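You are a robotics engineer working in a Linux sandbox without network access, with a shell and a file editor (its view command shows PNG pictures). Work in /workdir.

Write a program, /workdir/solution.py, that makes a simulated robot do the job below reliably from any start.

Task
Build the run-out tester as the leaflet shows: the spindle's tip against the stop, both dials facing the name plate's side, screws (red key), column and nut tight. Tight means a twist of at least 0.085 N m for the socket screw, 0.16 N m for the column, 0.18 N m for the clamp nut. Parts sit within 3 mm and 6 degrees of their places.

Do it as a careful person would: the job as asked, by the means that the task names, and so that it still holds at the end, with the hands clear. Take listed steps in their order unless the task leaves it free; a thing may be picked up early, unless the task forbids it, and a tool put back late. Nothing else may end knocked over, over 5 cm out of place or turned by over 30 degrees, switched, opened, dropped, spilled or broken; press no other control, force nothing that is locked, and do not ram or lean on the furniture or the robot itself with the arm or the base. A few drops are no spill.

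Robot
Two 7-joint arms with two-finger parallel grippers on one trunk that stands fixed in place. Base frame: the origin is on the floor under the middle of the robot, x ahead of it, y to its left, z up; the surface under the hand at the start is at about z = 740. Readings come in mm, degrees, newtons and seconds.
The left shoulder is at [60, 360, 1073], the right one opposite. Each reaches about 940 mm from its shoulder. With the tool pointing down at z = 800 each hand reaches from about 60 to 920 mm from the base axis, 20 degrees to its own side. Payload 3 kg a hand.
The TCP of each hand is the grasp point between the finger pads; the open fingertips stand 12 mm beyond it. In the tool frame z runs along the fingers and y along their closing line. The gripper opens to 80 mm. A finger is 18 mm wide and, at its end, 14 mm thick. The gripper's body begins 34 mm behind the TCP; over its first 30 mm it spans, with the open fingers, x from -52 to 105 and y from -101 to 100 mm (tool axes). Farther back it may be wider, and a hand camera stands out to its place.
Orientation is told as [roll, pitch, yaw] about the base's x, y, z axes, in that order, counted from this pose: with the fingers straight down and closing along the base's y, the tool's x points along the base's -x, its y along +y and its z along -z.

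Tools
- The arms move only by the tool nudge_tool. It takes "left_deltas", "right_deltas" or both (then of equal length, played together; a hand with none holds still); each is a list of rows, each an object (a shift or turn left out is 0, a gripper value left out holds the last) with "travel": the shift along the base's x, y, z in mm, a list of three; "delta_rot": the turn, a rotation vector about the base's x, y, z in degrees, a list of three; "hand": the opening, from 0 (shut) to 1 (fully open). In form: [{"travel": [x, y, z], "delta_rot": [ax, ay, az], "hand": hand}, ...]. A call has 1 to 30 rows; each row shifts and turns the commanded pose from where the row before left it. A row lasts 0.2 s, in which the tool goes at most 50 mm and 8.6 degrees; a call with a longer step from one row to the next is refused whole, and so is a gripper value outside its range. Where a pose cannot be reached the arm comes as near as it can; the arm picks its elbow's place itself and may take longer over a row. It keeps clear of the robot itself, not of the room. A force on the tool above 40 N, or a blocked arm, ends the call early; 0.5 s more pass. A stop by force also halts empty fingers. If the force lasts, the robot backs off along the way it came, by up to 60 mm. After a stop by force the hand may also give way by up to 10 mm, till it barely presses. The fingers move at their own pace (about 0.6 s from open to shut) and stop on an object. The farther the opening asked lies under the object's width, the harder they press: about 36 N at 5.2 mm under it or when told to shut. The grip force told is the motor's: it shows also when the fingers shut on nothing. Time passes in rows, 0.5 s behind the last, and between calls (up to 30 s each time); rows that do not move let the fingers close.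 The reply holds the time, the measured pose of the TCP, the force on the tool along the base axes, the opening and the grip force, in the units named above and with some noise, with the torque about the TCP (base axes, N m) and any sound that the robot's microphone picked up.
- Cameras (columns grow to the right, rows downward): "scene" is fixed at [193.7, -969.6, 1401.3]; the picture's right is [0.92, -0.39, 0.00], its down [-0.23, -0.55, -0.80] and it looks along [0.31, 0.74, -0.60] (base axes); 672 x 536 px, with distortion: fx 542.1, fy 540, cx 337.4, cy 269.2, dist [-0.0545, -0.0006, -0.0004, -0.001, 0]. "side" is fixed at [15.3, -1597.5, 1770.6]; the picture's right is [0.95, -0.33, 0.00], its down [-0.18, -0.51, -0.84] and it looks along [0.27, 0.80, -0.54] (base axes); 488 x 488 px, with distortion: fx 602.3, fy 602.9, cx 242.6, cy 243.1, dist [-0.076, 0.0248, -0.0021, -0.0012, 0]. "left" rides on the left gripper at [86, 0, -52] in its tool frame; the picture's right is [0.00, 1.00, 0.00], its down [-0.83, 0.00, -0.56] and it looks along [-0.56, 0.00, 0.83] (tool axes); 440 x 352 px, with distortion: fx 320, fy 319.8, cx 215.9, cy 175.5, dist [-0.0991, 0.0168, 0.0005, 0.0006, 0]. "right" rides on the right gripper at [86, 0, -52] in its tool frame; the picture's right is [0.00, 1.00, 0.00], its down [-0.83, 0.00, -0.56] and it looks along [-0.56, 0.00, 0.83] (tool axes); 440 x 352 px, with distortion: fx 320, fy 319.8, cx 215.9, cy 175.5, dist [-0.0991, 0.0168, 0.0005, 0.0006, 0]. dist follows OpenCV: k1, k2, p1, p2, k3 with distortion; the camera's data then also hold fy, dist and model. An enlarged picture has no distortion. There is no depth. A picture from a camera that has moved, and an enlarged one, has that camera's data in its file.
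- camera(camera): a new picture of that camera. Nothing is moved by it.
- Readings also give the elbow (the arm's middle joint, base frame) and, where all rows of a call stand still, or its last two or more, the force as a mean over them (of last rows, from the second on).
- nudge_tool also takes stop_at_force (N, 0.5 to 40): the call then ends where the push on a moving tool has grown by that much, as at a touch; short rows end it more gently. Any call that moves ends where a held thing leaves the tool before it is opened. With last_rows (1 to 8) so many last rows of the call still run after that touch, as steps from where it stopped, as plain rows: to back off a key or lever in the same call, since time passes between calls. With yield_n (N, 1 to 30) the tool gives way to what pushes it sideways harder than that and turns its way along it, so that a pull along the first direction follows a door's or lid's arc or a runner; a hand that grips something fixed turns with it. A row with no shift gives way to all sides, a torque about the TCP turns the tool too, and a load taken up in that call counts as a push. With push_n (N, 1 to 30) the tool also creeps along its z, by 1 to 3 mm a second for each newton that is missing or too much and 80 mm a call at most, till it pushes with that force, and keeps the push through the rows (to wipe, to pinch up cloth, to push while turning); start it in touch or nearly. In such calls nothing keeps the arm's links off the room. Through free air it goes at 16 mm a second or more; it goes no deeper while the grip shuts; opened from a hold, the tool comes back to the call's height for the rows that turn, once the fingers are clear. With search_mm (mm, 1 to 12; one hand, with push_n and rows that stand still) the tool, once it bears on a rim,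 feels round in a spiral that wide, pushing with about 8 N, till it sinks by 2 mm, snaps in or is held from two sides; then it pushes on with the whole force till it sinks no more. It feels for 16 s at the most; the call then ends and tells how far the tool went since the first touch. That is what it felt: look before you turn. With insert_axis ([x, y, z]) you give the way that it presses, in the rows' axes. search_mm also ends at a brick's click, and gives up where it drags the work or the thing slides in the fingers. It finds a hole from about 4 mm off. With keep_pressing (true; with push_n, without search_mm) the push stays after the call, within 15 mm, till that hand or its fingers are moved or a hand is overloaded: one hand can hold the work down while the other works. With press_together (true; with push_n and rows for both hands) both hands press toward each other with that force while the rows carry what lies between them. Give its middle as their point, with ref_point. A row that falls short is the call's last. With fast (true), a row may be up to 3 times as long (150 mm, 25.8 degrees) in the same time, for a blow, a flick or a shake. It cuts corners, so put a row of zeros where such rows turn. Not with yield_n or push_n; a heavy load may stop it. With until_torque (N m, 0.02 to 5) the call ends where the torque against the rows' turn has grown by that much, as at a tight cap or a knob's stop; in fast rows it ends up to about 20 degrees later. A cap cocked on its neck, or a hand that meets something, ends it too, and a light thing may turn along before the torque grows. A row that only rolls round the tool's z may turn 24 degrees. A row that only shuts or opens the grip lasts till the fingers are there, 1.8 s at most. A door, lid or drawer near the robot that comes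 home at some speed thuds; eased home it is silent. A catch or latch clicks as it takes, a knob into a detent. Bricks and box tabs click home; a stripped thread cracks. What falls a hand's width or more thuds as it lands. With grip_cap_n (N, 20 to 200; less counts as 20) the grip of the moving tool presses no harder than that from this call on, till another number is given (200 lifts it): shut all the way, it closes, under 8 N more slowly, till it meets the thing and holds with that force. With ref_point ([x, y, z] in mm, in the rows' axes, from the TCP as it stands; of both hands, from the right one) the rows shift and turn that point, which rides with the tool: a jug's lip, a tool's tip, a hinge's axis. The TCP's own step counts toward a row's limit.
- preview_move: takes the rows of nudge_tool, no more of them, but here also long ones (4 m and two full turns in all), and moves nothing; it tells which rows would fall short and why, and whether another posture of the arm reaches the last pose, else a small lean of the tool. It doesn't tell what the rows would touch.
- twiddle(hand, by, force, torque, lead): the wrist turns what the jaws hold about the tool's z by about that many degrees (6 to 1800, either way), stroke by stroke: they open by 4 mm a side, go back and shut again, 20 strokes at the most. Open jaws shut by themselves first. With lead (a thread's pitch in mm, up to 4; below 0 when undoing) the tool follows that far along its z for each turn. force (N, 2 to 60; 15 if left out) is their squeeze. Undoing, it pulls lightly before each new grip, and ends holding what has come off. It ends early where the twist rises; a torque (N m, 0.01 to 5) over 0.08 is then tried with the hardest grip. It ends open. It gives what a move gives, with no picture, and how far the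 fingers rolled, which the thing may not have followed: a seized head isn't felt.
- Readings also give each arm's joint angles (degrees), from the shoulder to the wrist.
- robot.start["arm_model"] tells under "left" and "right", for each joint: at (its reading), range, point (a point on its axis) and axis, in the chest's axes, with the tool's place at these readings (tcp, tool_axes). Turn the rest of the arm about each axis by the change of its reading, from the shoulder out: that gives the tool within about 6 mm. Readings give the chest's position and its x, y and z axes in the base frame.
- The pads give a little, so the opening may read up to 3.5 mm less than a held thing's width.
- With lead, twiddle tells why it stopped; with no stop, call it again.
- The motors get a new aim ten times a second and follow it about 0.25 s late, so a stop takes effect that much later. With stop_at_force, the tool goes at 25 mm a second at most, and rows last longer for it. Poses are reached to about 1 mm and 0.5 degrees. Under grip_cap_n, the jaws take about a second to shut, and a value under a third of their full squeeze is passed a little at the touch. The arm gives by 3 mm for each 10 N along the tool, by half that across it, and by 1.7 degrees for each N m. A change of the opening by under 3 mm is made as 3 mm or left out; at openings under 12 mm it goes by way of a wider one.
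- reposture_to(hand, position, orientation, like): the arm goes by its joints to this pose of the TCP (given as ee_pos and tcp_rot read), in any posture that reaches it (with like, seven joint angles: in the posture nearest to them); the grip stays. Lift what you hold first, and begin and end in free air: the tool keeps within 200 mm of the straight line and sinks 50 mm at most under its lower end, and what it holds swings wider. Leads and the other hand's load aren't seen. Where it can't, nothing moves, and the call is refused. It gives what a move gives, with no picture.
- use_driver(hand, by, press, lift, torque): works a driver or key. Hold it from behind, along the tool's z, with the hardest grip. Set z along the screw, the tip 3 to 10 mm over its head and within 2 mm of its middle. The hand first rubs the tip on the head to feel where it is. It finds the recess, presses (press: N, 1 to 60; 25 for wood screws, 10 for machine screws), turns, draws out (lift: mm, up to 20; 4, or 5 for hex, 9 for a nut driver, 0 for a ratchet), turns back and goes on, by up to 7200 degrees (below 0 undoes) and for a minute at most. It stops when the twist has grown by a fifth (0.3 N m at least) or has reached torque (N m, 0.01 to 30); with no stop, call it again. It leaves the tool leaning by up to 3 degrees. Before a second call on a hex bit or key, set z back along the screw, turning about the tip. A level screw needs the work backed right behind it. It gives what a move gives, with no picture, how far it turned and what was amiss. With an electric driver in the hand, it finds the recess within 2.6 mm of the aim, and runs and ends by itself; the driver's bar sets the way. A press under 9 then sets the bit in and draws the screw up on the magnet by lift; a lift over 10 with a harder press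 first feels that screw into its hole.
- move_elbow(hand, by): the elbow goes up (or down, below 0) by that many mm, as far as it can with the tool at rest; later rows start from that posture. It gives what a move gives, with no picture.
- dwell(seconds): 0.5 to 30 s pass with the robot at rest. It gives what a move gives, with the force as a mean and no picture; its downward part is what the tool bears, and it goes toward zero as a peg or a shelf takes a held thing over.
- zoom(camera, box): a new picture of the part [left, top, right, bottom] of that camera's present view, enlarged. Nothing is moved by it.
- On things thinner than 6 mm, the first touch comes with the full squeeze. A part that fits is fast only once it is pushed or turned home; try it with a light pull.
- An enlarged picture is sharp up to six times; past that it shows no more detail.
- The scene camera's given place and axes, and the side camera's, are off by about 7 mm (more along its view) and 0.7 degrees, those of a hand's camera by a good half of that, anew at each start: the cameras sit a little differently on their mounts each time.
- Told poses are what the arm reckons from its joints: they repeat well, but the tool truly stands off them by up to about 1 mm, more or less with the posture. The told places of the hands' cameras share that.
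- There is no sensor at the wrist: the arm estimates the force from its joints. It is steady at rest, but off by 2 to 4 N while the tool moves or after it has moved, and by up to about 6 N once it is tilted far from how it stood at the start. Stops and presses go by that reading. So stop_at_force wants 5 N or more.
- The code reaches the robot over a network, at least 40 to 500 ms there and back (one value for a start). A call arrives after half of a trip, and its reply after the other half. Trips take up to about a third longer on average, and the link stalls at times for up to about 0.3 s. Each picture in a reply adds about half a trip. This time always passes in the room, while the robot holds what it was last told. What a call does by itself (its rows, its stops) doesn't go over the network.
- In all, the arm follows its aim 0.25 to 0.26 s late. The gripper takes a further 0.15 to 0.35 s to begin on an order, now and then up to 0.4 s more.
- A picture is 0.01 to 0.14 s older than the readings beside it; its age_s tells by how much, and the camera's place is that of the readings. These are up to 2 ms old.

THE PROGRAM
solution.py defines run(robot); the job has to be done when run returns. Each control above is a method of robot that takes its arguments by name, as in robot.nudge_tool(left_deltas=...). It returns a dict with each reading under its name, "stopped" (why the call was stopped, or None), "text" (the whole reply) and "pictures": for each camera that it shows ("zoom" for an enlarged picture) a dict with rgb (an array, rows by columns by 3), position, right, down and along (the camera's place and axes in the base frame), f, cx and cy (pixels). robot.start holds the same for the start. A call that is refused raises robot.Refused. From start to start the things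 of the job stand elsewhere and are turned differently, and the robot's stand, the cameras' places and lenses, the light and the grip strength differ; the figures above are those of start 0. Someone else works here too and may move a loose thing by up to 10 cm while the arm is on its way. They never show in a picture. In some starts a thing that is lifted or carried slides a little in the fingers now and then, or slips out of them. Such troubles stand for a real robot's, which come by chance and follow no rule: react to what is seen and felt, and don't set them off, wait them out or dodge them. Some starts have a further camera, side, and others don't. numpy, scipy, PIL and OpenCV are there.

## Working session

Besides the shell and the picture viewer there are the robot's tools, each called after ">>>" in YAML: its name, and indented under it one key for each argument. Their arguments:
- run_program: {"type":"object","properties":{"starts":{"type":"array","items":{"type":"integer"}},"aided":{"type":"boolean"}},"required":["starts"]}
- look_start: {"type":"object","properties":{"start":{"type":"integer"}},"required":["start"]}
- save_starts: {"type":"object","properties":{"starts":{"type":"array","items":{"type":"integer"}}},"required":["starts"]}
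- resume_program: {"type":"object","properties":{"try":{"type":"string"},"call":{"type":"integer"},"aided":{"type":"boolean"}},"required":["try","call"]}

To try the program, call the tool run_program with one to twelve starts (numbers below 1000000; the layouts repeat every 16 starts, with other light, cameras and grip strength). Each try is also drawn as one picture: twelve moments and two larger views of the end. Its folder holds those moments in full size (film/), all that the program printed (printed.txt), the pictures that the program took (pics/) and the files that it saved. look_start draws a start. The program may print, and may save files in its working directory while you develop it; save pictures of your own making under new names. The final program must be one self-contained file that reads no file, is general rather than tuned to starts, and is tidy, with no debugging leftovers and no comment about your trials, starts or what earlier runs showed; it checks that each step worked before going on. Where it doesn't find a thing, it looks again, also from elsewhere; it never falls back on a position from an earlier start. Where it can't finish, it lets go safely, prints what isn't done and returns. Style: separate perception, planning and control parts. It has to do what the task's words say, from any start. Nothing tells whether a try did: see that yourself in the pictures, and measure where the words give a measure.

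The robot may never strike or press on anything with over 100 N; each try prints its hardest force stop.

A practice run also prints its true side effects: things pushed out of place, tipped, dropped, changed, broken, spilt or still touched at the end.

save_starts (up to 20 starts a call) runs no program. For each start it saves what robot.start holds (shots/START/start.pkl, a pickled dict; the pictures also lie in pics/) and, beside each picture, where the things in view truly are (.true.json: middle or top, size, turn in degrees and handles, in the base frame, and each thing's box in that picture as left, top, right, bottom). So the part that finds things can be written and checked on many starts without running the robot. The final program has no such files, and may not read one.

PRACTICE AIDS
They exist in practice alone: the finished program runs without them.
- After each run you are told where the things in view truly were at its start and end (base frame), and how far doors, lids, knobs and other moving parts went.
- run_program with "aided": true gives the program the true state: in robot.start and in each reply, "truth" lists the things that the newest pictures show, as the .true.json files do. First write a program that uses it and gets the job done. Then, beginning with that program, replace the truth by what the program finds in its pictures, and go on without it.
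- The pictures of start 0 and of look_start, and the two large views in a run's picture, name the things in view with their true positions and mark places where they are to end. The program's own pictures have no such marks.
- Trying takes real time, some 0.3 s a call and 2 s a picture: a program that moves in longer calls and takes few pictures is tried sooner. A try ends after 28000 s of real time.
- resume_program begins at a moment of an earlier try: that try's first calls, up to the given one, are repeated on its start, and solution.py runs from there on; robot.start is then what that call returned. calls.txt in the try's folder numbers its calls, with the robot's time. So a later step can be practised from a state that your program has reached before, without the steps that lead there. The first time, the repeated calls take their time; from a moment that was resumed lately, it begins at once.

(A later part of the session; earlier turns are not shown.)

```bash
cd /workdir && cat src/00_head.py src/10_geometry.py src/20_models.py
```

```text
"""Builds the run-out tester with two arms and their hand cameras."""

import contextlib
import itertools
from dataclasses import dataclass, field, replace
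from functools import cached_property, lru_cache

import cv2
import numpy as np
from scipy.spatial import ConvexHull, cKDTree
from scipy.spatial.transform import Rotation
# ======================================================================================
# Geometry: poses are 4 x 4 matrices, lengths millimetres, angles degrees
# ======================================================================================

X, Y, Z = np.eye(3)


def unit(v):
    v = np.asarray(v, float)
    return v / np.maximum(np.linalg.norm(v, axis=-1, keepdims=True), 1e-12)


def turn(axis, degrees):
    """The rotation matrix of a turn about an axis."""
    return cv2.Rodrigues(unit(axis) * np.radians(degrees))[0]


def aligning(a, b):
    """The smallest rotation that takes the direction a to b."""
    axis = np.cross(unit(a), unit(b))
    return turn(axis if np.linalg.norm(axis) > 1e-9 else frame(a, X)[:, 0], angle_between(a, b))


def rotvec(R):
    return Rotation.from_matrix(R).as_rotvec(degrees=True)


def angle_between(a, b):
    return float(np.degrees(np.arccos(np.clip(unit(a) @ unit(b), -1, 1))))


def pose(p=(0, 0, 0), R=None):
    T = np.eye(4)
    T[:3, 3] = p
    if R is not None:
        T[:3, :3] = R
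    return T


def spin(axis, degrees):
    """The pose that is only a turn."""
    return pose(R=turn(axis, degrees))


def frame(z, x):
    """The rotation whose z axis is z and whose x axis is as near to x as can be."""
    z = unit(z)
    x = np.asarray(x, float) - z * (z @ x)
    if np.linalg.norm(x) < 1e-6:
        x = np.cross(z, X if abs(z[0]) < 0.9 else Y)
    x = unit(x)
    return np.column_stack([x, np.cross(z, x), z])


def inverse(T):
    return pose(-T[:3, :3].T @ T[:3, 3], T[:3, :3].T)


def apply(T, points):
    return np.asarray(points, float) @ T[:3, :3].T + T[:3, 3]


def shifted(T, d):
    """The pose moved by d along the base's axes."""
    return pose(T[:3, 3] + d, T[:3, :3])


def backed(T, distance):
    """The pose moved back along its own z axis."""
    return shifted(T, -distance * T[:3, 2])


def twisted(T, step, about):
    """The pose moved by step[:3] and turned by step[3:] (radians) about a point."""
    R = cv2.Rodrigues(np.asarray(step[3:], float))[0]
    return pose(R @ (T[:3, 3] - about) + about + step[:3], R @ T[:3, :3])


def gap(A, B):
    """The distance and the angle between two poses."""
    cosine = (np.trace(A[:3, :3].T @ B[:3, :3]) - 1) / 2
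    return float(np.linalg.norm(A[:3, 3] - B[:3, 3])), float(np.degrees(np.arccos(np.clip(cosine, -1, 1))))


def heading(v):
    return float(np.degrees(np.arctan2(v[1], v[0])))


def rectangle(xs, ys, z):
    return np.array([[xs[0], ys[0], z], [xs[1], ys[0], z], [xs[1], ys[1], z], [xs[0], ys[1], z]], float)


def thinned(points, step):
    """One point for each cell of a grid."""
    return points[np.unique(np.floor(points / step).astype(int), axis=0, return_index=True)[1]]


def scatter(triangles, count):
    """Points spread evenly over triangles, and the number of the triangle that each lies on."""
    a, b, c = triangles.transpose(1, 0, 2)
    areas = np.cumsum(np.linalg.norm(np.cross(b - a, c - a), axis=1))
    k = np.arange(count) + 0.5
    on = np.searchsorted(areas, k / count * areas[-1])
    u, v = np.sqrt(k * 0.754878 % 1)[:, None], (k * 0.569840 % 1)[:, None]
    return a[on] * (1 - u) + b[on] * u * (1 - v) + c[on] * u * v, on


class Shape:
    """A rigid thing: edges and coloured spots for the cameras, convex solids for sight lines and room."""

    FACETS = 14

    def __init__(self, spacing, colour):
        self.spacing, self.colour = spacing, colour
        self.points, self.tangents = np.zeros((0, 3)), np.zeros((0, 3))
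        self.limb_centres, self.limb_axes, self.limb_radii = np.zeros((0, 3)), np.zeros((0, 3)), np.zeros(0)
        self.planes, self.first_plane = np.zeros((0, 4)), []
        self.solids, self.holes = [], []

    def paint(self, colour):
        """Sets the colour of the solids that are added next."""
        self.colour = colour
        return self

    def _steps(self, length, least=1):
        n = max(least, int(round(length / self.spacing)))
        return (np.arange(n) + 0.5) / n

    def _edge(self, points, tangents):
        self.points = np.vstack([self.points, points])
        self.tangents = np.vstack([self.tangents, np.broadcast_to(tangents, np.shape(points))])

    def solid(self, corners):
        hull = ConvexHull(corners)
        self.first_plane.append(len(self.planes))
        self.planes = np.vstack([self.planes, np.unique(hull.equations.round(4), axis=0)])
        self.solids.append((hull, self.colour))
        return self

    def line(self, a, b):
        a, b = np.asarray(a, float), np.asarray(b, float)
        self._edge(a + np.outer(self._steps(np.linalg.norm(b - a)), b - a), unit(b - a))
        return self

    def loop(self, corners):
        for a, b in zip(corners, np.roll(corners, -1, axis=0)):
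            self.line(a, b)
        return self

    def circle(self, centre, radius, axis=Z):
        R = frame(axis, X)
        a = 2 * np.pi * self._steps(2 * np.pi * radius, least=12)
        self._edge(centre + radius * (np.outer(np.cos(a), R[:, 0]) + np.outer(np.sin(a), R[:, 1])),
                   np.outer(-np.sin(a), R[:, 0]) + np.outer(np.cos(a), R[:, 1]))
        return self

    def prism(self, outline, along, pieces=None):
        """An outline swept along a vector; pieces lists its convex parts by corner numbers."""
        outline = np.asarray(outline, float)
        self.loop(outline).loop(outline + along)
        for corner in outline:
            self.line(corner, corner + along)
        for piece in pieces or [range(len(outline))]:
            self.solid(np.vstack([outline[list(piece)], outline[list(piece)] + along]))
        return self

    def box(self, xs, ys, zs):
        return self.prism(rectangle(xs, ys, zs[0]), Z * (zs[1] - zs[0]))

    def turned(self, *sections, centre=(0, 0, 0), axis=Z):
        """Coaxial cylinders, each as (radius, from, to, chamfer at from, chamfer at to)."""
        R, centre = frame(axis, X), np.asarray(centre, float)
        a = 2 * np.pi * np.arange(self.FACETS) / self.FACETS
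        ring = np.outer(np.cos(a), R[:, 0]) + np.outer(np.sin(a), R[:, 1])
        for radius, z0, z1, c0, c1 in sections:
            for r, z in ((radius - c0 / 2, z0 + c0 / 2), (radius - c1 / 2, z1 - c1 / 2)):
                self.circle(centre + z * R[:, 2], r, axis)
            rims = [(radius - c0, z0), (radius, z0 + c0), (radius, z1 - c1), (radius - c1, z1)]
            self.solid(np.vstack([centre + z * R[:, 2] + r * ring for r, z in rims]))
            self.sides(centre + (z0 + c0) * R[:, 2], centre + (z1 - c1) * R[:, 2], radius)
        return self

    def sides(self, a, b, radius):
        """The two outlines of a cylinder from a to b, which depend on where it is seen from."""
        centres = a + np.outer(self._steps(np.linalg.norm(b - a)), b - a)
        for side in (radius, -radius):
            self.limb_centres = np.vstack([self.limb_centres, centres])
            self.limb_axes = np.vstack([self.limb_axes, np.tile(unit(b - a), (len(centres), 1))])
            self.limb_radii = np.append(self.limb_radii, np.full(len(centres), side))
        return self

    def rounded_box(self, xs, ys, zs, radius):
        inner = np.array(list(itertools.product(*((low + radius, high - radius) for low, high in (xs, ys, zs)))))
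        for a, b in itertools.combinations(inner, 2):
            if np.count_nonzero(a - b) == 1:
                self.sides(a, b, radius)
        ways = unit([way for way in itertools.product((-1, 0, 1), repeat=3) if any(way)])
        return self.solid((inner[:, None] + radius * ways).reshape(-1, 3))

    def hole(self, centre, radius):
        self.holes.append((np.asarray(centre, float), radius))
        return self.circle(self.holes[-1][0], radius)

    @cached_property
    def corners(self):
        return np.vstack([hull.points[hull.vertices] for hull, _ in self.solids])

    @cached_property
    def cores(self):
        """The middles of the solids."""
        return np.array([hull.points[hull.vertices].mean(0) for hull, _ in self.solids])

    @cached_property
    def centre(self):
        return (self.corners.min(0) + self.corners.max(0)) / 2

    @cached_property
    def radius(self):
        return float(np.linalg.norm(self.corners - self.centre, axis=1).max())

    @cached_property
    def skin(self):
        """Points along the edges of all solids."""
        step = 2.0 if self.radius < 100 else 4.0
        lines = [self.corners]
        for hull, _ in self.solids:
            for face, neighbours in enumerate(hull.neighbors):
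                for k, other in enumerate(neighbours):
                    if other > face and hull.equations[face, :3] @ hull.equations[other, :3] < 0.999:
                        a, b = hull.points[np.delete(hull.simplices[face], k)]
                        lines.append(np.linspace(a, b, int(np.linalg.norm(b - a) / step) + 2))
        return thinned(np.vstack(lines), 0.8 * step)

    @cached_property
    def bottoms(self):
        """The directions, in the shape's axes, that point down when it lies at rest."""
        weight = np.average(self.cores, axis=0, weights=[hull.volume for hull, _ in self.solids])
        faces = ConvexHull(self.corners).equations
        feet = weight - faces[:, :3] * (faces[:, :3] @ weight + faces[:, 3])[:, None]
        return faces[(feet @ faces[:, :3].T + faces[:, 3]).max(axis=1) < 1e-3, :3]

    @cached_property
    def spots(self):
        """Spots on the outside: their places, normals and colours, and the area that each stands for."""
        triangles = np.vstack([hull.points[hull.simplices] for hull, _ in self.solids])
        normals = np.vstack([hull.equations[:, :3] for hull, _ in self.solids])
        colours = np.concatenate([np.full(len(hull.simplices), colour) for hull, colour in self.solids])
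        points, on = scatter(triangles, 360)
        outside = self.distance(points + 0.1 * normals[on]) > 0.05
        area = sum(hull.area for hull, _ in self.solids) / len(points)
        return points[outside], normals[on][outside], colours[on][outside], area

    def outline(self, eye, stride=1):
        """The edge points that show from eye, with their tangents; the sides of cylinders included."""
        ray = eye - self.limb_centres
        ray -= self.limb_axes * np.sum(ray * self.limb_axes, axis=1, keepdims=True)
        sine = np.clip(np.abs(self.limb_radii) / (np.linalg.norm(ray, axis=1) + 1e-9), 0, 1)[:, None]
        ray = unit(ray)
        limbs = (self.limb_centres + np.abs(self.limb_radii)[:, None] * sine * ray
                 + self.limb_radii[:, None] * np.sqrt(1 - sine ** 2) * np.cross(self.limb_axes, ray))
        points = np.vstack([self.points, limbs])[::stride]
        tangents = np.vstack([self.tangents, self.limb_axes])[::stride]
        seen = ~self.hides(points, eye) & (np.abs(np.sum(unit(eye - points) * tangents, axis=1)) < 0.96)
        return points[seen], tangents[seen]

    def face(self, eye):
        """The spots that show from eye, with their normals, their colours and the areas that they cover."""
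        points, normals, colours, area = self.spots
        facing = np.sum(unit(eye - points) * normals, axis=1)
        seen = facing > 0.1
        seen[seen] = ~self.hides(points[seen], eye)
        return points[seen], normals[seen], colours[seen], area * facing[seen]

    def halo(self, eye, points, tangents, width):
        """Points a little outside the silhouette, beside those of the edge points that lie on it."""
        aside = width * unit(np.cross(points - eye, tangents))
        beside = np.vstack([points + aside, points - aside])
        return beside[~self.hides(beside + unit(beside - eye) * 2 * self.radius, eye, -0.6 * width)]

    def hides(self, points, eye, shrink=0.15):
        """Which points lie in or behind this shape as seen from eye; the camera's own housing hides nothing."""
        eye = eye + 30 * unit(points - eye)
        normals = self.planes[:, :3].astype(np.float32)
        depth = -(points.astype(np.float32) @ normals.T + (self.planes[:, 3] + shrink).astype(np.float32))
        slope = (eye - points).astype(np.float32) @ normals.T
        slope[np.abs(slope) < 1e-6] = 1e-6
        t = depth / slope
        enter = np.maximum.reduceat(np.where(slope < 0, t, 0), self.first_plane, axis=1)
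        leave = np.minimum.reduceat(np.where(slope > 0, t, 1), self.first_plane, axis=1)
        return (leave > enter).any(axis=1)

    def distance(self, points):
        """A lower bound of the points' distance from the shape, negative inside."""
        d = points @ self.planes[:, :3].T + self.planes[:, 3]
        return np.maximum.reduceat(d, self.first_plane, axis=1).min(axis=1)
# ======================================================================================
# Models: the kit, its surroundings and the hand. A part's z axis points up once it is built in
# ======================================================================================

DARK, LIGHT, GREEN, GOLD, BLUE, RED, WOOD, BENCH, GREY = COLOURS = range(9)
SOFT = -1       # stands for the colour of cloth, which may be brushed

TABLE_Z, BOARD_Z, BASE_Z = 740.0, 750.0, 762.0
POCKET_XS, POCKET_DEPTH, VEE_Y, SCREW_Y = (-50.0, 38.0), 5.0, -22.0, -51.0
COLUMN_XY, ROD_XY, STOP_XY = (-6.0, 48.0), (-6.0, 14.0), (-72.5, VEE_Y)


def base_shape():
    shape = Shape(3, GREY).box((-100, 100), (-75, 75), (-14, 0)).box((-104, 104), (-79, 79), (-22, -14))
    shape.spacing = 1.5
    for x in POCKET_XS:
        shape.loop(rectangle((x - 7.3, x + 7.3), (-60.3, -6.7), 0))
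    for xy, radius in ((COLUMN_XY, 4.9), (ROD_XY, 4.1), (STOP_XY, 4.1)):
        shape.hole((*xy, 0), radius)
    return shape


def vee_board_shape():
    shape = Shape(4, WOOD).box((-135, 135), (-155, 155), (-10, 0))
    shape.box((-110, 110), (11, 39), (0, 20.5)).box((60, 110), (-104, -76), (0, 50))
    for x, ys in itertools.product((-50, 34), ((94, 104.5), (115.5, 126))):
        shape.box((x - 4, x + 4), ys, (0, 25))
    shape.spacing = 2
    return shape.hole((-85, 25, 20.5), 3.3).hole((-35, 25, 20.5), 3.3)


def gauge_board_shape():
    shape = Shape(4, WOOD).box((-135, 135), (-155, 155), (-10, 0))
    shape.box((-110, 110), (96.5, 124.5), (0, 46)).box((50, 110), (2, 38), (0, 16.5))
    for x in (-86.5, -20):
        shape.box((x - 4, x + 4), (-135, -50.5), (0, 10))
    shape.spacing = 2
    for x, y, radius, height in ((0, 20, 8, 12), (-70, 20, 3.5, 5), (80.5, -90.5, 3.5, 5)):
        shape.turned((radius, 0, height, 0, 0), centre=(x, y, 0))
    for centre, radius in (((-70, 110.5, 46), 4.5), ((0, 110.5, 46), 4.5), ((80, 20, 16.5), 5.4)):
        shape.hole(centre, radius)
    return shape


def leaflet_shape():
    sheet = rectangle((-210, 210), (0, 297), 0) @ turn(X, 63).T
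    return Shape(8, GREY).loop(sheet).solid(np.vstack([sheet, rectangle((-210, 210), (0, 135), 0)]))


def vee_shape():
    profile = [(15, 0), (15, 34), (7, 34), (0, 27), (-7, 34), (-15, 34), (-15, 9.4), (-38, 9.4), (-38, 0)]
    shape = Shape(1.2, GREEN).prism([(-7, y, z) for y, z in profile], X * 14, [(0, 1, 2, 3), (0, 3, 4, 5, 6), (0, 6, 7, 8)])
    return shape.circle(np.array([0, -29, 9.4]), 3.3).circle(np.array([0, -29, 0]), 3.3)


def arm_shape():
    outline = [(-16, 16), (16, 16), (16, -60), (36, -60), (36, -80), (-36, -80), (-36, -60), (-16, -60)]
    shape = Shape(2, BLUE).prism([(x, y, 0) for x, y in outline], Z * 12, [(0, 1, 2, 7), (3, 4, 5, 6)])
    for (x, y, radius), z in itertools.product(((0, 0, 9.3), (0, -34, 4.3), (-23, -70, 4.2), (23, -70, 4.2)), (0, 12)):
        shape.circle(np.array([x, y, z]), radius)
    return shape


def dial_shape():
    shape = Shape(1.5, LIGHT).turned((20, -9, 6.6, 0.7, 0), (18.8, 8.5, 9.2, 0, 0), axis=-Y)
    shape.turned((7, -26, -19, 0.4, 0), (4, -48, -26, 0.8, 0), (1.6, -68, -48, 1, 0))
    return shape.paint(DARK).turned((21, 6.6, 9, 0, 0.4), axis=-Y).turned((3.25, 19.5, 28, 0, 0.5))


def key_shape():
    return Shape(2, RED).rounded_box((-33, 33), (-7.5, 7.5), (97, 112), 4).paint(DARK).turned((2.6, 0, 97, 0, 0))


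def ring_shape(colour, bore, *sections):
    shape = Shape(1.2, colour).turned(*sections)
    return shape.circle(Z * sections[0][1], bore).circle(Z * sections[-1][2], bore)


@dataclass(eq=False)
class Kind:
    """A sort of thing. round: alike all round its z axis; flip: an axis about which half a turn changes nothing."""
    name: str
    shape: Shape
    colour: int
    count: int = 1
    round: bool = False
    flip: np.ndarray = None

    def likenesses(self, T):
        """The poses that look just like T, the most upright first; turns of a round thing are left out."""
        if self.flip is None:
            return [T]
        flipped = T @ pose(self.shape.centre) @ spin(self.flip, 180) @ pose(-self.shape.centre)
        return [T, flipped] if T[2, 2] >= flipped[2, 2] - 1e-9 else [flipped, T]


BASE = Kind("base", base_shape(), GREY)
VEE_BOARD = Kind("vee board", vee_board_shape(), WOOD)
GAUGE_BOARD = Kind("gauge board", gauge_board_shape(), WOOD)
LEAFLET = Kind("leaflet", leaflet_shape(), GREY)
VEE = Kind("vee block", vee_shape(), GREEN, count=2)
SCREW = Kind("socket screw", Shape(0.7, DARK).turned((2.85, 0, 16, 0.8, 0), (4.95, 16, 22, 0.3, 0.5)),
             DARK, count=2, round=True)
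KEY = Kind("key", key_shape(), RED, flip=Z)
ROD = Kind("guide rod", Shape(1.5, LIGHT).turned((4, 0, 100, 1, 1)), LIGHT, round=True, flip=X)
STOP = Kind("end stop", Shape(1.2, GOLD).turned((4, 0, 14, 1, 0), (6, 14, 52, 0, 0.8)), GOLD, round=True)
SPINDLE = Kind("spindle", Shape(1.5, LIGHT).turned((4, 0, 114, 1, 0), (5.9, 114, 140, 0.5, 1)), LIGHT, round=True)
COLUMN = Kind("column", Shape(1.5, LIGHT).turned((4.8, -12.5, 0, 1, 0), (14.3, 0, 12, 0.7, 0.7), (9, 12, 73, 0, 1),
                                                 (3.8, 73, 94, 0, 1)), LIGHT, round=True)
SLEEVE = Kind("sleeve", ring_shape(DARK, 9.4, (14, 0, 50, 0.6, 0.6)), DARK, round=True, flip=X)
ARM = Kind("gauge arm", arm_shape(), BLUE, flip=Y)
WASHER = Kind("washer", ring_shape(GOLD, 4.4, (14, 0, 8, 0.6, 0.6)), GOLD, round=True, flip=X)
NUT = Kind("clamp nut", ring_shape(DARK, 4.1, (10, 0, 5, 0.5, 0), (16.2, 5, 20, 0.7, 0.7)), DARK, round=True)
DIAL = Kind("dial", dial_shape(), LIGHT, count=2)
PARTS = (ARM, KEY, VEE, STOP, WASHER, DIAL, COLUMN, SPINDLE, ROD, SLEEVE, NUT, SCREW)
HOME = {kind: VEE_BOARD if kind in (VEE, SCREW, KEY, ROD, STOP, SPINDLE) else GAUGE_BOARD for kind in PARTS}

# Where the boards hold a part when it is stowed.
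HOLDERS = {
    KEY: [(VEE_BOARD, pose((85, -90, 0)))],
    ROD: [(VEE_BOARD, pose((85, 25, 0)))],
    STOP: [(VEE_BOARD, pose((25, 25, 6)))],
    SPINDLE: [(VEE_BOARD, pose((-70, 110, 20), frame(X, Y)))],
    SCREW: [(VEE_BOARD, pose((x, 25, 4.5))) for x in (-85, -35)],
    ARM: [(GAUGE_BOARD, pose((-20, -92.5, 10), turn(Z, -90)))],
    COLUMN: [(GAUGE_BOARD, pose((80, 20, 16.5)))],
    DIAL: [(GAUGE_BOARD, pose((x, 110.5, 72), turn(Z, yaw))) for x in (-70, 0) for yaw in (0, 180)],
}


# Edges on the side of a fingertip that faces the camera, as (mm from the pad's face, z) at both ends.
FINGER_MARKS = (((9.2, -5), (9.2, 7)), ((14.3, -5), (14.3, 7)), ((1, 8.95), (8, 8.95)), ((10, 9.15), (13, 9.15)),
                ((1, -6.2), (6.5, -6.2)))


def hand_shape(opening):
    """The gripper, its camera and the last link, in the tool's frame. Its edges are marks on the fingertips."""
    return hand_kind(round(opening)).shape


@lru_cache(maxsize=None)
def hand_kind(opening):
    shape = Shape(3, DARK)
    for sign in (-1, 1):
        def slab(half_x, inner, outer, z):
            return rectangle((-half_x, half_x), (sign * (opening / 2 + inner), sign * (opening / 2 + outer)), z)
        shape.solid(np.vstack([slab(6.5, 0, 13, 12), slab(9, 0, 14.5, 9.5), slab(9, 0, 14.5, -6)]))
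        shape.solid(np.vstack([slab(9, 6, 14.5, -6), slab(10.5, 16, 26, -23)]))
        shape.solid(np.vstack([slab(10.5, 11, 26, -23), slab(10.5, 11, 26, -34)]))
    shape.box((-21, 21), (-102, 102), (-100, -34)).box((-52, -21), (-15, 15), (-100, -40))
    shape.solid(np.array([(x, y, z) for y in (-14, 14) for x, z in ((90, -46), (112, -68), (96, -83), (73, -62))]))
    shape.solid(np.array([(x, y, z) for y in (-7, 7) for x, z in ((21, -89), (21, -104), (80, -66), (85, -78))]))
    shape.turned((46, -215, -100, 0, 0)).box((-15, 15), (-104, -60), (-122, -100))
    shape.solid(np.vstack([rectangle((0, 100), (-32, 32), z) for z in (-148, -110)]) @ turn(Z, 135).T)
    shape.spacing = 0.8
    for sign, ends in itertools.product((-1, 1), FINGER_MARKS):
        shape.line(*((9, sign * (opening / 2 + y), z) for y, z in ends))
    return Kind("hand", shape, DARK)
```

```bash
cd /workdir && cat src/50_kinematics.py src/55_world.py
```

```text
# ======================================================================================
# Planning: what the arms can reach
# ======================================================================================

DOWN = np.diag([-1.0, 1.0, -1.0])       # the tool with its fingers straight down, at yaw 0
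LINK_RADIUS = 72.0
FOLDED = 230.0      # the wrist's distance from the shoulder when the elbow is all but shut


def tool_rotation(yaw, pitch=0.0):
    """Fingers down, turned by yaw; a pitch above 0 raises the camera's side."""
    return turn(Z, yaw) @ turn(Y, pitch) @ DOWN


def glide(A, B, step=48.0, turn_step=8.3):
    """Evenly spaced poses on the straight way from A (left out) to B."""
    travel, rotation = B[:3, 3] - A[:3, 3], rotvec(B[:3, :3] @ A[:3, :3].T)
    angle = np.linalg.norm(rotation)
    count = int(np.ceil(max(1e-6, np.linalg.norm(travel) / step, angle / turn_step)))
    return [pose(A[:3, 3] + s * travel, turn(rotation, s * angle) @ A[:3, :3]) for s in np.arange(1, count + 1) / count]


class Chain:
    """The joints of one arm. forward and follow work on many postures at once."""

    SEEDS = np.array([(0, 10, 0, 130, 0, 40, roll) for roll in (-170, -45, 80)], float)

    def __init__(self, model, chest):
        self.rest = np.array(model["at"], float)
        self.low, self.high = np.array(model["range"], float).T
        self.points = apply(chest, model["point"])
        self.axes = unit(model["axis"]) @ chest[:3, :3].T
        u, _, vt = np.linalg.svd(np.array(model["tool_axes"], float).T)
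        self.tool = chest @ pose(model["tcp"], u @ vt)
        self.shoulder, self.wrist = self.points[1], apply(inverse(self.tool), self.points[5])
        self.solved = {}

    def forward(self, q):
        """The tool poses, and the points and axes of the joints."""
        R, p = np.tile(np.eye(3), (len(q), 1, 1)), np.zeros((len(q), 3))
        points, axes = [], []
        for j, angle in enumerate(np.radians(q - self.rest).T):
            points.append(R @ self.points[j] + p)
            axes.append(R @ self.axes[j])
            x, y, z = self.axes[j]
            K = np.array([[0, -z, y], [z, 0, -x], [-y, x, 0]])
            R = R @ (np.eye(3) + np.sin(angle)[:, None, None] * K + (1 - np.cos(angle))[:, None, None] * (K @ K))
            p = points[-1] - R @ self.points[j]
        T = np.tile(np.eye(4), (len(q), 1, 1))
        T[:, :3, :3], T[:, :3, 3] = R, p
        return T @ self.tool, np.stack(points, 1), np.stack(axes, 1)

    def follow(self, q, target, iterations=4, ease=0.0):
        """Small joint steps toward a pose: the new joints, and what is left over in mm.

        With ease, the steps also lead away from the joints' ends and keep the elbow up."""
        for left in range(iterations, -1, -1):
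            T, points, axes = self.forward(q)
            turn_left = Rotation.from_matrix(target[:3, :3] @ T[:, :3, :3].transpose(0, 2, 1)).as_rotvec()
            error = np.hstack([(target[:3, 3] - T[:, :3, 3]) / 300, turn_left])
            if not left or (np.abs(error).max() < 3e-4 and not ease):
                return q, 300 * np.linalg.norm(error, axis=1)
            J = np.concatenate([np.cross(axes, T[:, None, :3, 3] - points) / 300, axes], axis=2)
            free = J * np.clip(np.minimum(q - self.low, self.high - q) / 5, 0.05, 1)[:, :, None]
            wish = ease * np.radians(np.clip(q, self.low + 25, self.high - 25) - q - q * (0, 0, 0.5, 0, 0.2, 0, 0))
            error -= np.einsum("nj,nji->ni", wish, J)
            step = free @ np.linalg.solve(J.transpose(0, 2, 1) @ free + 1e-3 * np.eye(6), error[:, :, None])
            step = np.degrees(step[:, :, 0] + wish)
            step /= np.maximum(np.abs(step).max(axis=1, keepdims=True) / 30, 1)
            q = np.clip(q + step, self.low, self.high)

    def trace(self, q, path):
        """The posture in which a path from q on ends; None if the arm would fall short."""
        for T in path:
            (q,), (left_over,) = self.follow(q[None], T)
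            if left_over > 1.5:
                return None
        return q

    def margin(self, q):
        return np.minimum(q - self.low, self.high - q)

    def strain(self, q):
        """How awkward postures are; 0 is easy."""
        return (np.maximum(25 - self.margin(q).min(axis=-1), 0) / 14) ** 2 + (q[..., 2] / 70) ** 2 \
            + (q[..., 4] / 110) ** 2 + np.maximum(70 - q[..., 3], 0) / 20

    def cramped(self, T):
        """Whether the elbow would have to shut too far at a pose, or on the way up from it."""
        flange = apply(T, self.wrist[2] * Z)
        away = flange + np.hypot(*self.wrist[:2]) * frame(T[:3, 2], self.shoulder - flange)[:, 0] - self.shoulder
        return np.linalg.norm([*away[:2], max(away[2], 0)]) < FOLDED

    def postures(self, T):
        """The postures that reach a pose, or one much like it; the easiest first."""
        if self.cramped(T):
            return self.SEEDS[:0]
        key = (*np.rint(T[:3, 3] / 20), *np.rint(T[:3, 1:3].ravel() * 12))
        if key not in self.solved:
            q, left_over = self.follow(self.follow(self.SEEDS, T, 11, ease=1.0)[0], T)
            q = q[(left_over < 1.5) & (self.margin(q) > (10, 8, 10, 3, 10, 8, 10)).all(axis=1)]
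            self.solved[key] = q[np.argsort(self.strain(q))]
        return self.solved[key]

    def links(self, q):
        """The middles of balls that fill the arm from the elbow to the wrist."""
        (T,), (points,), _ = self.forward(np.array([q]))
        return np.vstack([np.linspace(points[3], points[5], 5), backed(T, 200)[:3, 3]])
# ======================================================================================
# Planning: what is on the bench, and the room that it leaves
# ======================================================================================

class Failure(Exception):
    """A step did not work."""


class World:
    """The things on the bench, as far as they are known."""

    def __init__(self):
        self.base = Thing(BASE)
        self.boards, self.scenery = [], []
        self.parts = [Thing(kind) for kind in PARTS for _ in range(kind.count)]
        self.built = []

    @property
    def fixtures(self):
        return [self.base] + self.boards + self.scenery

    def known(self, *but):
        return [part for part in self.parts if part.T is not None and part not in but]

    def things(self, *but):
        return [thing for thing in self.fixtures + self.parts if thing.T is not None and thing not in but]

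    def loose(self, kind=None):
        return [part for part in self.parts if part not in self.built and kind in (None, part.kind)]

    def holders(self, kind):
        return [board.T @ T for board in self.boards for holder, T in HOLDERS.get(kind, ()) if board.kind is holder]

    def unseen(self):
        """Stand-ins, in their holders, for the parts whose place is not known."""
        return [Thing(part.kind, T) for part in self.parts if part.T is None for T in self.holders(part.kind)]

    def move(self, fixture, T):
        """Gives a fixture a new pose; what is built on the base goes with it."""
        for part in self.built if fixture is self.base else ():
            part.T = T @ inverse(fixture.T) @ part.T
        fixture.T = T

    @property
    def front(self):
        """The x at which the boards begin, a little way in from the bench's edge."""
        return min(apply(board.T, board.shape.corners)[:, 0].min() for board in self.boards)

    def near_edge(self, point):
        return point[0] < self.front + 70

    def on_bench(self, points):
        """Which points lie near the boards or the base, and not before the bench's edge."""
        near = [thing.shape.distance(apply(inverse(thing.T), points)) < 170 for thing in self.boards + [self.base]]
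        return np.any(near, axis=0) & (points[:, 0] > self.front - 60)

    def set_down(self, part):
        """Corrects the lean and the height of a part that all but rests on a board or the bench."""
        down, bottoms = -part.T[2, :3], part.shape.bottoms
        if part.kind.round:
            bottoms = np.column_stack([np.outer(np.hypot(*bottoms.T[:2]), unit(down[:2] + 1e-9)), bottoms[:, 2]])
        bottom = part.T[:3, :3] @ bottoms[np.argmax(bottoms @ down)]
        if angle_between(bottom, -Z) < 3.5:
            part.T = pose(part.centre, aligning(bottom, -Z) @ part.T[:3, :3]) @ pose(-part.shape.centre)
        corners = apply(part.T, part.shape.corners)
        over_board = [(np.abs(apply(inverse(board.T), corners)[:, :2]) < (133, 153)).all(axis=1) for board in self.boards]
        height = (corners[:, 2] - np.where(np.any(over_board, axis=0), BOARD_Z, TABLE_Z)).min()
        if -3 < height < 1.2:
            part.T = shifted(part.T, -height * Z)


class Room:
    """The free room among some things, and beside the links of an arm."""

    def __init__(self, things, links=np.zeros((0, 3))):
        self.links = links
        self.items = [(thing.shape, inverse(thing.T), apply(thing.T, thing.shape.skin)) for thing in things]
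        self.lows = np.array([skin.min(0) for *_, skin in self.items]).reshape(-1, 3)
        self.highs = np.array([skin.max(0) for *_, skin in self.items]).reshape(-1, 3)

    def near(self, low, high):
        return [self.items[i] for i in np.flatnonzero(((self.lows < high) & (self.highs > low)).all(axis=1))]

    def around(self, shape, T, most=15.0):
        """How far a shape at a pose is from everything, up to most; below 0 it collides."""
        corners, back = apply(T, shape.corners), inverse(T)
        low, high = corners.min(0) - most, corners.max(0) + most
        least = min(most, corners[:, 2].min() - TABLE_Z)
        if len(self.links):
            least = min(least, shape.distance(apply(back, self.links)).min() - LINK_RADIUS)
        for other, other_back, skin in self.near(low, high):
            if least < -1:
                break
            skin = skin[((skin > low) & (skin < high)).all(axis=1)]
            least = min(least, other.distance(apply(other_back, corners)).min(),
                        shape.distance(apply(back, skin)).min() if len(skin) else most)
        return least

    def around_links(self, links, most=15.0):
        """The same for the links of an arm."""
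        reach = LINK_RADIUS + most
        gaps = [reach, links[:, 2].min() - TABLE_Z]
        for other, back, skin in self.near(links.min(0) - reach, links.max(0) + reach):
            close = links[other.distance(apply(back, links)) < reach]
            if len(close):
                gaps.append(np.linalg.norm(skin[::4, None] - close, axis=2).min() if other.radius < 200 else
                            other.distance(apply(back, close)).min())
        if len(self.links):
            gaps.append(np.linalg.norm(links[:, None] - self.links, axis=2).min() - LINK_RADIUS)
        return min(gaps) - LINK_RADIUS

    def posture(self, chain, T):
        """The easiest posture that reaches a pose with its links clear, or None."""
        return next((q for q in chain.postures(T) if self.around_links(chain.links(q)) > 12), None)


def lying_on(part, others):
    """Those of the others that lifting the part would lift or tip."""
    def hit(other):
        room = Room([other])
        now = room.around(part.shape, shifted(part.T, 3 * Z))
        return min(room.around(part.shape, shifted(part.T, rise * Z)) for rise in (7, 12, 20, 35)) < min(now, -1.0) \
            or now < -2.5

    return [other for other in others if other.centre[2] > part.centre[2] - 8 and hit(other)]


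def resting_places(world, part, count=6):
    """Poses in which a part could be laid aside, with free room round them; the nearest first."""
    bottoms = part.shape.bottoms @ part.T[:3, :3].T
    bottom = bottoms[np.argmin(bottoms[:, 2])]
    R = aligning(bottom, -Z) @ part.T[:3, :3]
    lowest = ((part.shape.corners - part.shape.centre) @ R[2]).min()
    clutter = cKDTree(np.vstack([skin[skin[:, 2] > BOARD_Z + 2, :2] for *_, skin in Room(world.things(part)).items]))
    spots = np.array([apply(board.T, (x, y, 0)) for board in world.boards
                      for x in range(-120, 121, 15) for y in range(-135, 136, 15)
                      if min(135 - abs(x), 155 - abs(y)) > 0.6 * part.shape.radius + 15])
    spots = spots[spots[:, 0] > 400]
    free = np.minimum(clutter.query(spots[:, :2])[0] - part.shape.radius, 45)
    away = np.linalg.norm(spots - part.centre, axis=1)
    order = [i for i in np.argsort(away / 25 - free) if free[i] > 3 and away[i] > 40]
    return [pose(spots[i] - lowest * Z, turn(Z, yaw) @ R) @ pose(-part.shape.centre)
            for i in order[:2 * count:2] for yaw in (0, 60, -60)]
```

```bash
cd /workdir && cat src/60_grasps.py
```

```text
# ======================================================================================
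# Planning: how a part is taken, handed over and put in
# ======================================================================================

STAND_OFF = 45.0            # the straight way into and out of a grasp
FINGER_GAPS = ((6.0, 0.0), (3.5, 0.5), (2.0, 1.3))      # between each open finger and the part, with its cost
PAD_SPOTS = ((0, 3, 0.0), (0, 6, 0.2), (0, 8, 0.6), (0, 9.5, 1.2), (4.5, 7.5, 1.0), (-4.5, 7.5, 1.0))
HAND_OVER_COST = 3.5


def along_axis(width, *stations):
    """Pinches across a round part, for (place on its axis, cost) pairs."""
    return [((0, 0, z), Y, width, cost) for z, cost in stations]


# Where a part can be pinched: (point, closing line, width, cost).
PINCHES = {
    VEE: [((0, -2, 19), X, 14, 0), ((0, -26, 4.7), X, 14, 1.2), ((0, 0, 24), Y, 30, 0.4), ((0, -11.5, 5), Y, 53, 1.5),
          ((0, 10, 17), Z, 34, 1.2), ((0, -10, 17), Z, 34, 1.2), ((0, -28, 4.7), Z, 9.4, 1.5)],
    SCREW: along_axis(9.9, (19, 0), (20, 0.3)) + along_axis(5.7, (5, 0.2), (3, 0.4)) + [((0, 0, 11), Z, 22, 1.5)],
    KEY: [((0, 0, 104.5), Y, 15, 0)],
    ROD: along_axis(8, (86, 0), (70, 0.2), (50, 0.3)),
    STOP: along_axis(12, (41, 0), (28, 0.3)) + along_axis(8, (4, 1)),
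    SPINDLE: along_axis(8, *((z, abs(z - 78) / 50) for z in range(36, 101, 8))) + along_axis(11.8, (127, 0.8)),
    COLUMN: along_axis(18, (62, 0), (66, 0.3), (70, 1), (48, 0.1), (35, 0), (24, 0)) + along_axis(28.6, (6, 1))
    + along_axis(7.6, (84, 2.5)),
    SLEEVE: along_axis(28, (42, 0), (45, 0.3), (25, 0), (11, 0.2)) + [((0, 0, 25), Z, 50, 1.2)],
    ARM: [((0, y, 6), X, 32, abs(y + 30) / 40) for y in (-48, -34, -17, 0)]
    + [((x, -70, 6), Y, 20, 1.5) for x in (-27, 27)] + [((0, y, 6), Z, 12, 1) for y in (-70, -48, -17)],
    WASHER: along_axis(28, (4, 0)) + [((8, 0, 4), Z, 8, 0.6)],
    NUT: along_axis(32.4, (12.5, 0), (15, 0.3)) + along_axis(20, (2.5, 1)) + [((0, 0, 10), Z, 20, 0.8)],
    DIAL: [((0, 0, z), Y, 18.2, 0) for z in (2, 9)] + [((0, 0, 0), turn(Y, a) @ X, 41, 0.3 + abs(a) / 60) for a in (0, 25, -25, 50, -50)]
    + [((0, 0, -37), turn(Z, a) @ X, 8, 0.9) for a in range(0, 180, 15)],
}


@dataclass(eq=False)
class Grasp:
    """A way to hold a part: T is the tool's pose in the part's frame."""
    T: np.ndarray
    width: float
    cost: float
    rough: bool = False

    @property
    def coaxial(self):
        return self.T[2, 2] < -0.9985 and np.hypot(*self.T[:2, 3]) < 2.5


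@lru_cache(maxsize=None)
def grasps(kind):
    """The grasps that a kind's pinches allow, from all sides."""
    found = []
    for point, closing, width, cost in PINCHES[kind]:
        angles = range(0, 360, 15) if not kind.round or point[0] else (0,) if closing is Z else range(0, 181, 15)
        for angle, side in itertools.product(angles, (1, -1)):
            approach = turn(closing, angle) @ frame(closing, -Z)[:, 0]
            R = frame(approach, np.cross(side * closing, approach))
            found += [Grasp(pose(point - R @ (x, 0, z), R), width, cost + extra + 0.15 * (angle % 90 != 0))
                      for x, z, extra in PAD_SPOTS]
    return found


def rough_grasps(part):
    """Grasps from above at any angle, in which the part turns as the jaws shut: good enough to drag it out."""
    found, skin = [], apply(part.T, part.shape.skin)
    offsets = np.arange(-part.shape.radius - 3, part.shape.radius + 4, 2.5 if part.shape.radius < 15 else 6)
    for yaw, pitch, offset in itertools.product(range(0, 360, 15), (0, 20, -20), offsets):
        R = tool_rotation(yaw, pitch)
        T = pose(part.centre + offset * unit(R[:, 0] * (1, 1, 0)), R)
        T[2, 3] += skin[:, 2].min() + 0.5 - apply(T, hand_shape(10).corners)[:, 2].min()
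        between = apply(inverse(T), skin)
        between = between[np.abs(between[:, 0]) < 9.5]
        if len(between) and np.ptp(between[:, 0]) > 6 and np.ptp(between[:, 1]) < 62:
            T = T @ pose(Y * (between[:, 1].min() + between[:, 1].max()) / 2)
            found.append(Grasp(inverse(part.T) @ T, np.ceil(np.ptp(between[:, 1])),
                               1 + abs(offset) / part.shape.radius + np.ptp(between[:, 1]) / part.shape.radius, True))
    return found


@lru_cache(maxsize=None)
def way_is_free(kind, grasp, finger_gap):
    """Whether the open fingers get in and out past the part itself, and only the pads touch it when they shut."""
    skin, hand = apply(inverse(grasp.T), kind.shape.skin), hand_shape(grasp.width + 2 * finger_gap)
    return (grasp.rough or hand_shape(grasp.width + 2).distance(skin).min() > 0.3) and \
        all(hand.distance(skin + d * Z).min() > 0.6 * min(finger_gap, 3.5) for d in (0, 8, 18, 30, STAND_OFF))


def same_poses(kind, T, step=15):
    """The poses that a part cannot tell from T; those of a round part include the ones with a level y axis."""
    if not kind.round:
        return kind.likenesses(T)
    level = lambda P: pose(P[:3, 3], frame(P[:3, 2], Z if abs(P[2, 2]) < 0.99 else X))
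    return [level(P) @ spin(Z, angle) for P in kind.likenesses(T) for angle in range(0, 360, step)]


@dataclass(eq=False)
class Contact:
    """An arm's tool at a part, with the opening at which it comes or goes and its posture."""
    arm: object
    grasp: Grasp
    part_pose: np.ndarray
    opening: float
    posture: np.ndarray
    cost: float

    @property
    def T(self):
        return self.part_pose @ self.grasp.T


@dataclass
class Plan:
    """Take, give and receive (None without a hand-over), and put."""
    cost: float
    take: Contact
    put: Contact
    give: Contact = None
    receive: Contact = None


class Site:
    """The ways in which the hands can get at a part in any of some poses. They are worked out when asked for."""

    def __init__(self, kind, ways, poses, things, lean_cost, rise, shunned=()):
        self.kind, self.poses, self.rise, self.shunned = kind, poses, rise, shunned
        self.room = Room([thing for thing in things if thing.kind.colour != SOFT])
        self.soft = Room([thing for thing in things if thing.kind.colour == SOFT])
        downward = -np.array(poses)[:, 2, :3] @ np.array([grasp.T[:3, 2] for grasp in ways]).T
        lean = np.degrees(np.arccos(np.clip(downward.T, -1, 1)))
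        self.bounds = dict(zip(ways, np.where(lean < 66, lean_cost * (lean / 30) ** 2, np.inf)))
        self.least = {grasp: bounds.min() for grasp, bounds in self.bounds.items()}
        self.fit = lru_cache(maxsize=None)(self.fit)
        self.best = lru_cache(maxsize=None)(self.best)

    def fit(self, grasp, p):
        """The cost of the tightness round a grasp at the pose number p, and the best opening there."""
        T = self.poses[p] @ grasp.T
        best = np.inf, None
        for finger_gap, cost in FINGER_GAPS:
            hand = hand_shape(grasp.width + 2 * finger_gap)
            if cost < best[0] and self.room.around(hand, T, 1) > -0.5 and way_is_free(self.kind, grasp, finger_gap):
                free = 5.0
                for step in [shifted(T, Z * z) for z in (4, 15, *range(30, int(self.rise), 20))] + \
                            [backed(T, d) for d in (12, 25, STAND_OFF)]:
                    free = min(free, self.room.around(hand, step, 5)) if free > 0.5 else free
                if free > 0.5:
                    cost += 0.12 * (5 - free) ** 2 + (self.soft.items != [] and self.soft.around(hand, T, 1) < 0)
                    best = min(best, (cost, grasp.width + 2 * finger_gap))
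        return best

    def best(self, grasp, arm):
        """The best contact of an arm by a grasp, or None."""
        best, bounds = None, self.bounds[grasp]
        for p in np.argsort(bounds):
            if bounds[p] + 0.15 >= (best.cost if best else np.inf):
                break
            T = self.poses[p] @ grasp.T
            cost, opening = self.fit(grasp, p)
            cost += bounds[p] + sum(5.0 for other, S in self.shunned if other is arm and
                                            (np.array(gap(S, T)) < (12, 25)).all())
            if cost < (best.cost if best else np.inf):
                q = self.room.posture(arm.chain, T)
                if q is not None and cost + arm.chain.strain(q) < (best.cost if best else np.inf):
                    best = Contact(arm, grasp, self.poses[p], opening, q, cost + arm.chain.strain(q))
        return best


class Planner:
    """Finds the cheapest way to bring a part to one of some poses."""

    def __init__(self, world, arms):
        self.world, self.arms = world, arms

    def plan(self, part, goals, rise, coaxial=False, shunned=()):
        """rise: how far above its goal the part comes in; shunned: (arm, tool pose) pairs that have failed."""
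        takes = Site(part.kind, grasps(part.kind), same_poses(part.kind, part.T), self.world.things(part), 0.5, 20, shunned)
        puts = self.puts(part, goals, rise, coaxial)
        best = self.direct(takes, puts)
        if best is None or best.cost > HAND_OVER_COST + 1:
            limit = best.cost if best else np.inf
            best = self.handed(self.contacts(takes, 0.8, 240, limit), puts, limit) or best
        return best

    def pass_on(self, arm, goals, rise, coaxial):
        """A plan in which an arm hands the part that it holds to the other, or None."""
        held = Contact(arm, arm.grasp, arm.load.T, arm.pinch + 7, arm.joints, 0)
        return self.handed([(0, held)], self.puts(arm.load, goals, rise, coaxial), np.inf)

    def puts(self, part, goals, rise, coaxial):
        ways = [grasp for grasp in grasps(part.kind) if grasp.coaxial or not coaxial]
        return Site(part.kind, ways, goals, self.world.things(part), 1.6, rise)

    def aside(self, part, shunned=()):
        """A plan to lay a part down in the open, or None."""
        kind, things, places = part.kind, self.world.things(part), resting_places(self.world, part)
        for ways, poses in ((grasps(kind), same_poses(kind, part.T)), (rough_grasps(part), [part.T])):
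            ways = [Grasp(inverse(part.T) @ P @ grasp.T, grasp.width, grasp.cost, grasp.rough)
                    for P in poses for grasp in ways if (P @ grasp.T)[2, 2] < -0.7]
            if ways and places:
                plan = self.direct(Site(kind, ways, [part.T], things, 0.5, 20, shunned), Site(kind, ways, places, things, 0.5, 20))
                if plan:
                    return plan
        return None

    def put(self, arm, goals, rise):
        """The best contact at one of some poses for the part that an arm holds, or None."""
        part, grasp = arm.load, arm.grasp
        return Site(part.kind, [grasp], goals, self.world.things(part), 1.6, rise).best(grasp, arm)

    def crossing(self, contact):
        """The cost of reaching over to the other arm's side."""
        return max(0.0, -contact.T[1, 3] * np.sign(contact.arm.chain.points[1, 1]) + 60) / 150

    def direct(self, takes, puts):
        """The best plan in which one hand takes and puts the part, or None."""
        bound = lambda grasp: 1.5 * grasp.cost + takes.least[grasp] + puts.least[grasp]
        best = None
        for grasp in sorted(puts.least, key=bound):
            if bound(grasp) + 0.3 >= (best.cost if best else np.inf):
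                break
            for arm in self.arms:
                take = takes.best(grasp, arm)
                put = take and puts.best(grasp, arm)
                if put:
                    cost = 1.5 * grasp.cost + take.cost + put.cost + self.crossing(take)
                    if best is None or cost < best.cost:
                        best = Plan(cost, take, put)
        return best

    def contacts(self, site, weight, most, limit):
        """The best contacts at a site for a hand-over, with their costs; the grasp's own counts by weight."""
        bound = lambda grasp: weight * grasp.cost + site.least[grasp]
        found = []
        for grasp in sorted(site.least, key=bound):
            if len(found) >= most or bound(grasp) + HAND_OVER_COST >= limit:
                break
            found += [(weight * grasp.cost + c.cost + self.crossing(c), c) for c in (site.best(grasp, arm) for arm in self.arms) if c]
        return found

    def handed(self, takes, puts, limit):
        """The best plan with a hand-over from one of the rated contacts takes that costs less than limit, or None."""
        pairs = [(a + b + HAND_OVER_COST, take, put) for (a, take), (b, put) in
                 itertools.product(takes, self.contacts(puts, 1.2, 30 + 150 // max(len(takes), 1), limit)) if take.arm is not put.arm]
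        best, tried = None, 0
        for cost, take, put in sorted(pairs, key=lambda pair: pair[0])[:2500]:
            for P in same_poses(puts.kind, np.eye(4), 45):
                if cost + 0.3 >= limit or tried > 25:
                    return best
                tightness, opening = hands_apart(take.grasp, put.grasp, tuple(P.ravel()))
                if cost + tightness < limit:
                    tried += 1
                    meeting = self.meeting(puts.room, take, put, P, opening)
                    if meeting and cost + tightness + meeting[0].cost + meeting[1].cost < limit:
                        limit = cost + tightness + meeting[0].cost + meeting[1].cost
                        best = Plan(limit, take, put, *meeting)
        return best

    def meeting(self, room, take, put, P, opening):
        """The two contacts of a hand-over, low over a free spot of the bench; or None."""
        giver, taker = take.grasp.T[:3, 2], (P @ put.grasp.T)[:3, 2]
        across = -np.sign(take.arm.chain.points[1, 1]) * Y
        level = frame(across, -Z) @ frame(giver - taker, giver + taker).T

        def contacts(point, R):
            T = pose(point, R) @ pose(-take.grasp.T[:3, 3])
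            found = []
            for arm, grasp, part_pose, width in ((take.arm, take.grasp, T, take.grasp.width + 7), (put.arm, put.grasp, T @ P, opening)):
                tool = part_pose @ grasp.T
                q = room.posture(arm.chain, tool) if room.around(hand_shape(width), tool, 25) > 20 else None
                if q is None or room.posture(arm.chain, backed(tool, STAND_OFF)) is None:
                    return None
                found.append(Contact(arm, grasp, part_pose, width, q,
                                     0.5 * arm.chain.strain(q) + 0.4 * max(tool[2, 2] + 0.7, 0)))
            links = [contact.arm.chain.links(contact.posture) for contact in found]
            return found if Room([], links[0]).around_links(links[1]) > 10 else None

        rolls = (0, 30, -30, 60, -60) if angle_between(giver, taker) < 150 else range(0, 360, 45)
        turns = [turn(Z, yaw) @ turn(Y, roll) @ level for yaw in (0, 30, -30) for roll in rolls]
        rated = [(found[0].cost + found[1].cost, R) for R, found in ((R, contacts((480, 0, 980), R)) for R in turns) if found]
        spots = sorted(itertools.product((420, 480, 540), (-180, -90, 0, 90, 180), (860, 900, 940, 980)),
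                       key=lambda p: p[2] - min(np.linalg.norm(p[:2] - self.world.base.centre[:2]), 170) + 0.1 * abs(p[1]))
        for cost, R in sorted(rated, key=lambda entry: entry[0])[:1]:
            for spot in spots:
                found = contacts(spot, R)
                if found and found[0].cost + found[1].cost < cost + 0.4:
                    return found
        return None


@lru_cache(maxsize=None)
def hands_apart(giver, taker, likeness):
    """The cost of the tightness between two hands on one part, and the opening for the one that takes it."""
    T = inverse(giver.T) @ np.reshape(likeness, (4, 4)) @ taker.T
    if T[2, 2] > 0.55:
        return np.inf, None
    high = shifted(np.eye(4), 2 * TABLE_Z * Z)
    for finger_gap, cost in FINGER_GAPS[:2]:
        free = 6.0
        moves = [(giver.width, taker.width + 2 * finger_gap, backed(T, d)) for d in (0, 10, 22, STAND_OFF)]
        moves += [(giver.width + 7, taker.width, shifted(T, d * Z)) for d in (0, 10, 22, STAND_OFF)]
        for giver_opening, taker_opening, P in moves:
            if free > 2.4:
                free = min(free, hand_room(round(giver_opening)).around(hand_shape(taker_opening), high @ P, 6))
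        if free > 2.4:
            return cost + 0.15 * (6 - free) ** 2, taker.width + 2 * finger_gap
    return np.inf, None


@lru_cache(maxsize=None)
def hand_room(opening):
    """The room round a hand that stands far above the bench."""
    return Room([Thing(hand_kind(opening), pose(2 * TABLE_Z * Z))])
```

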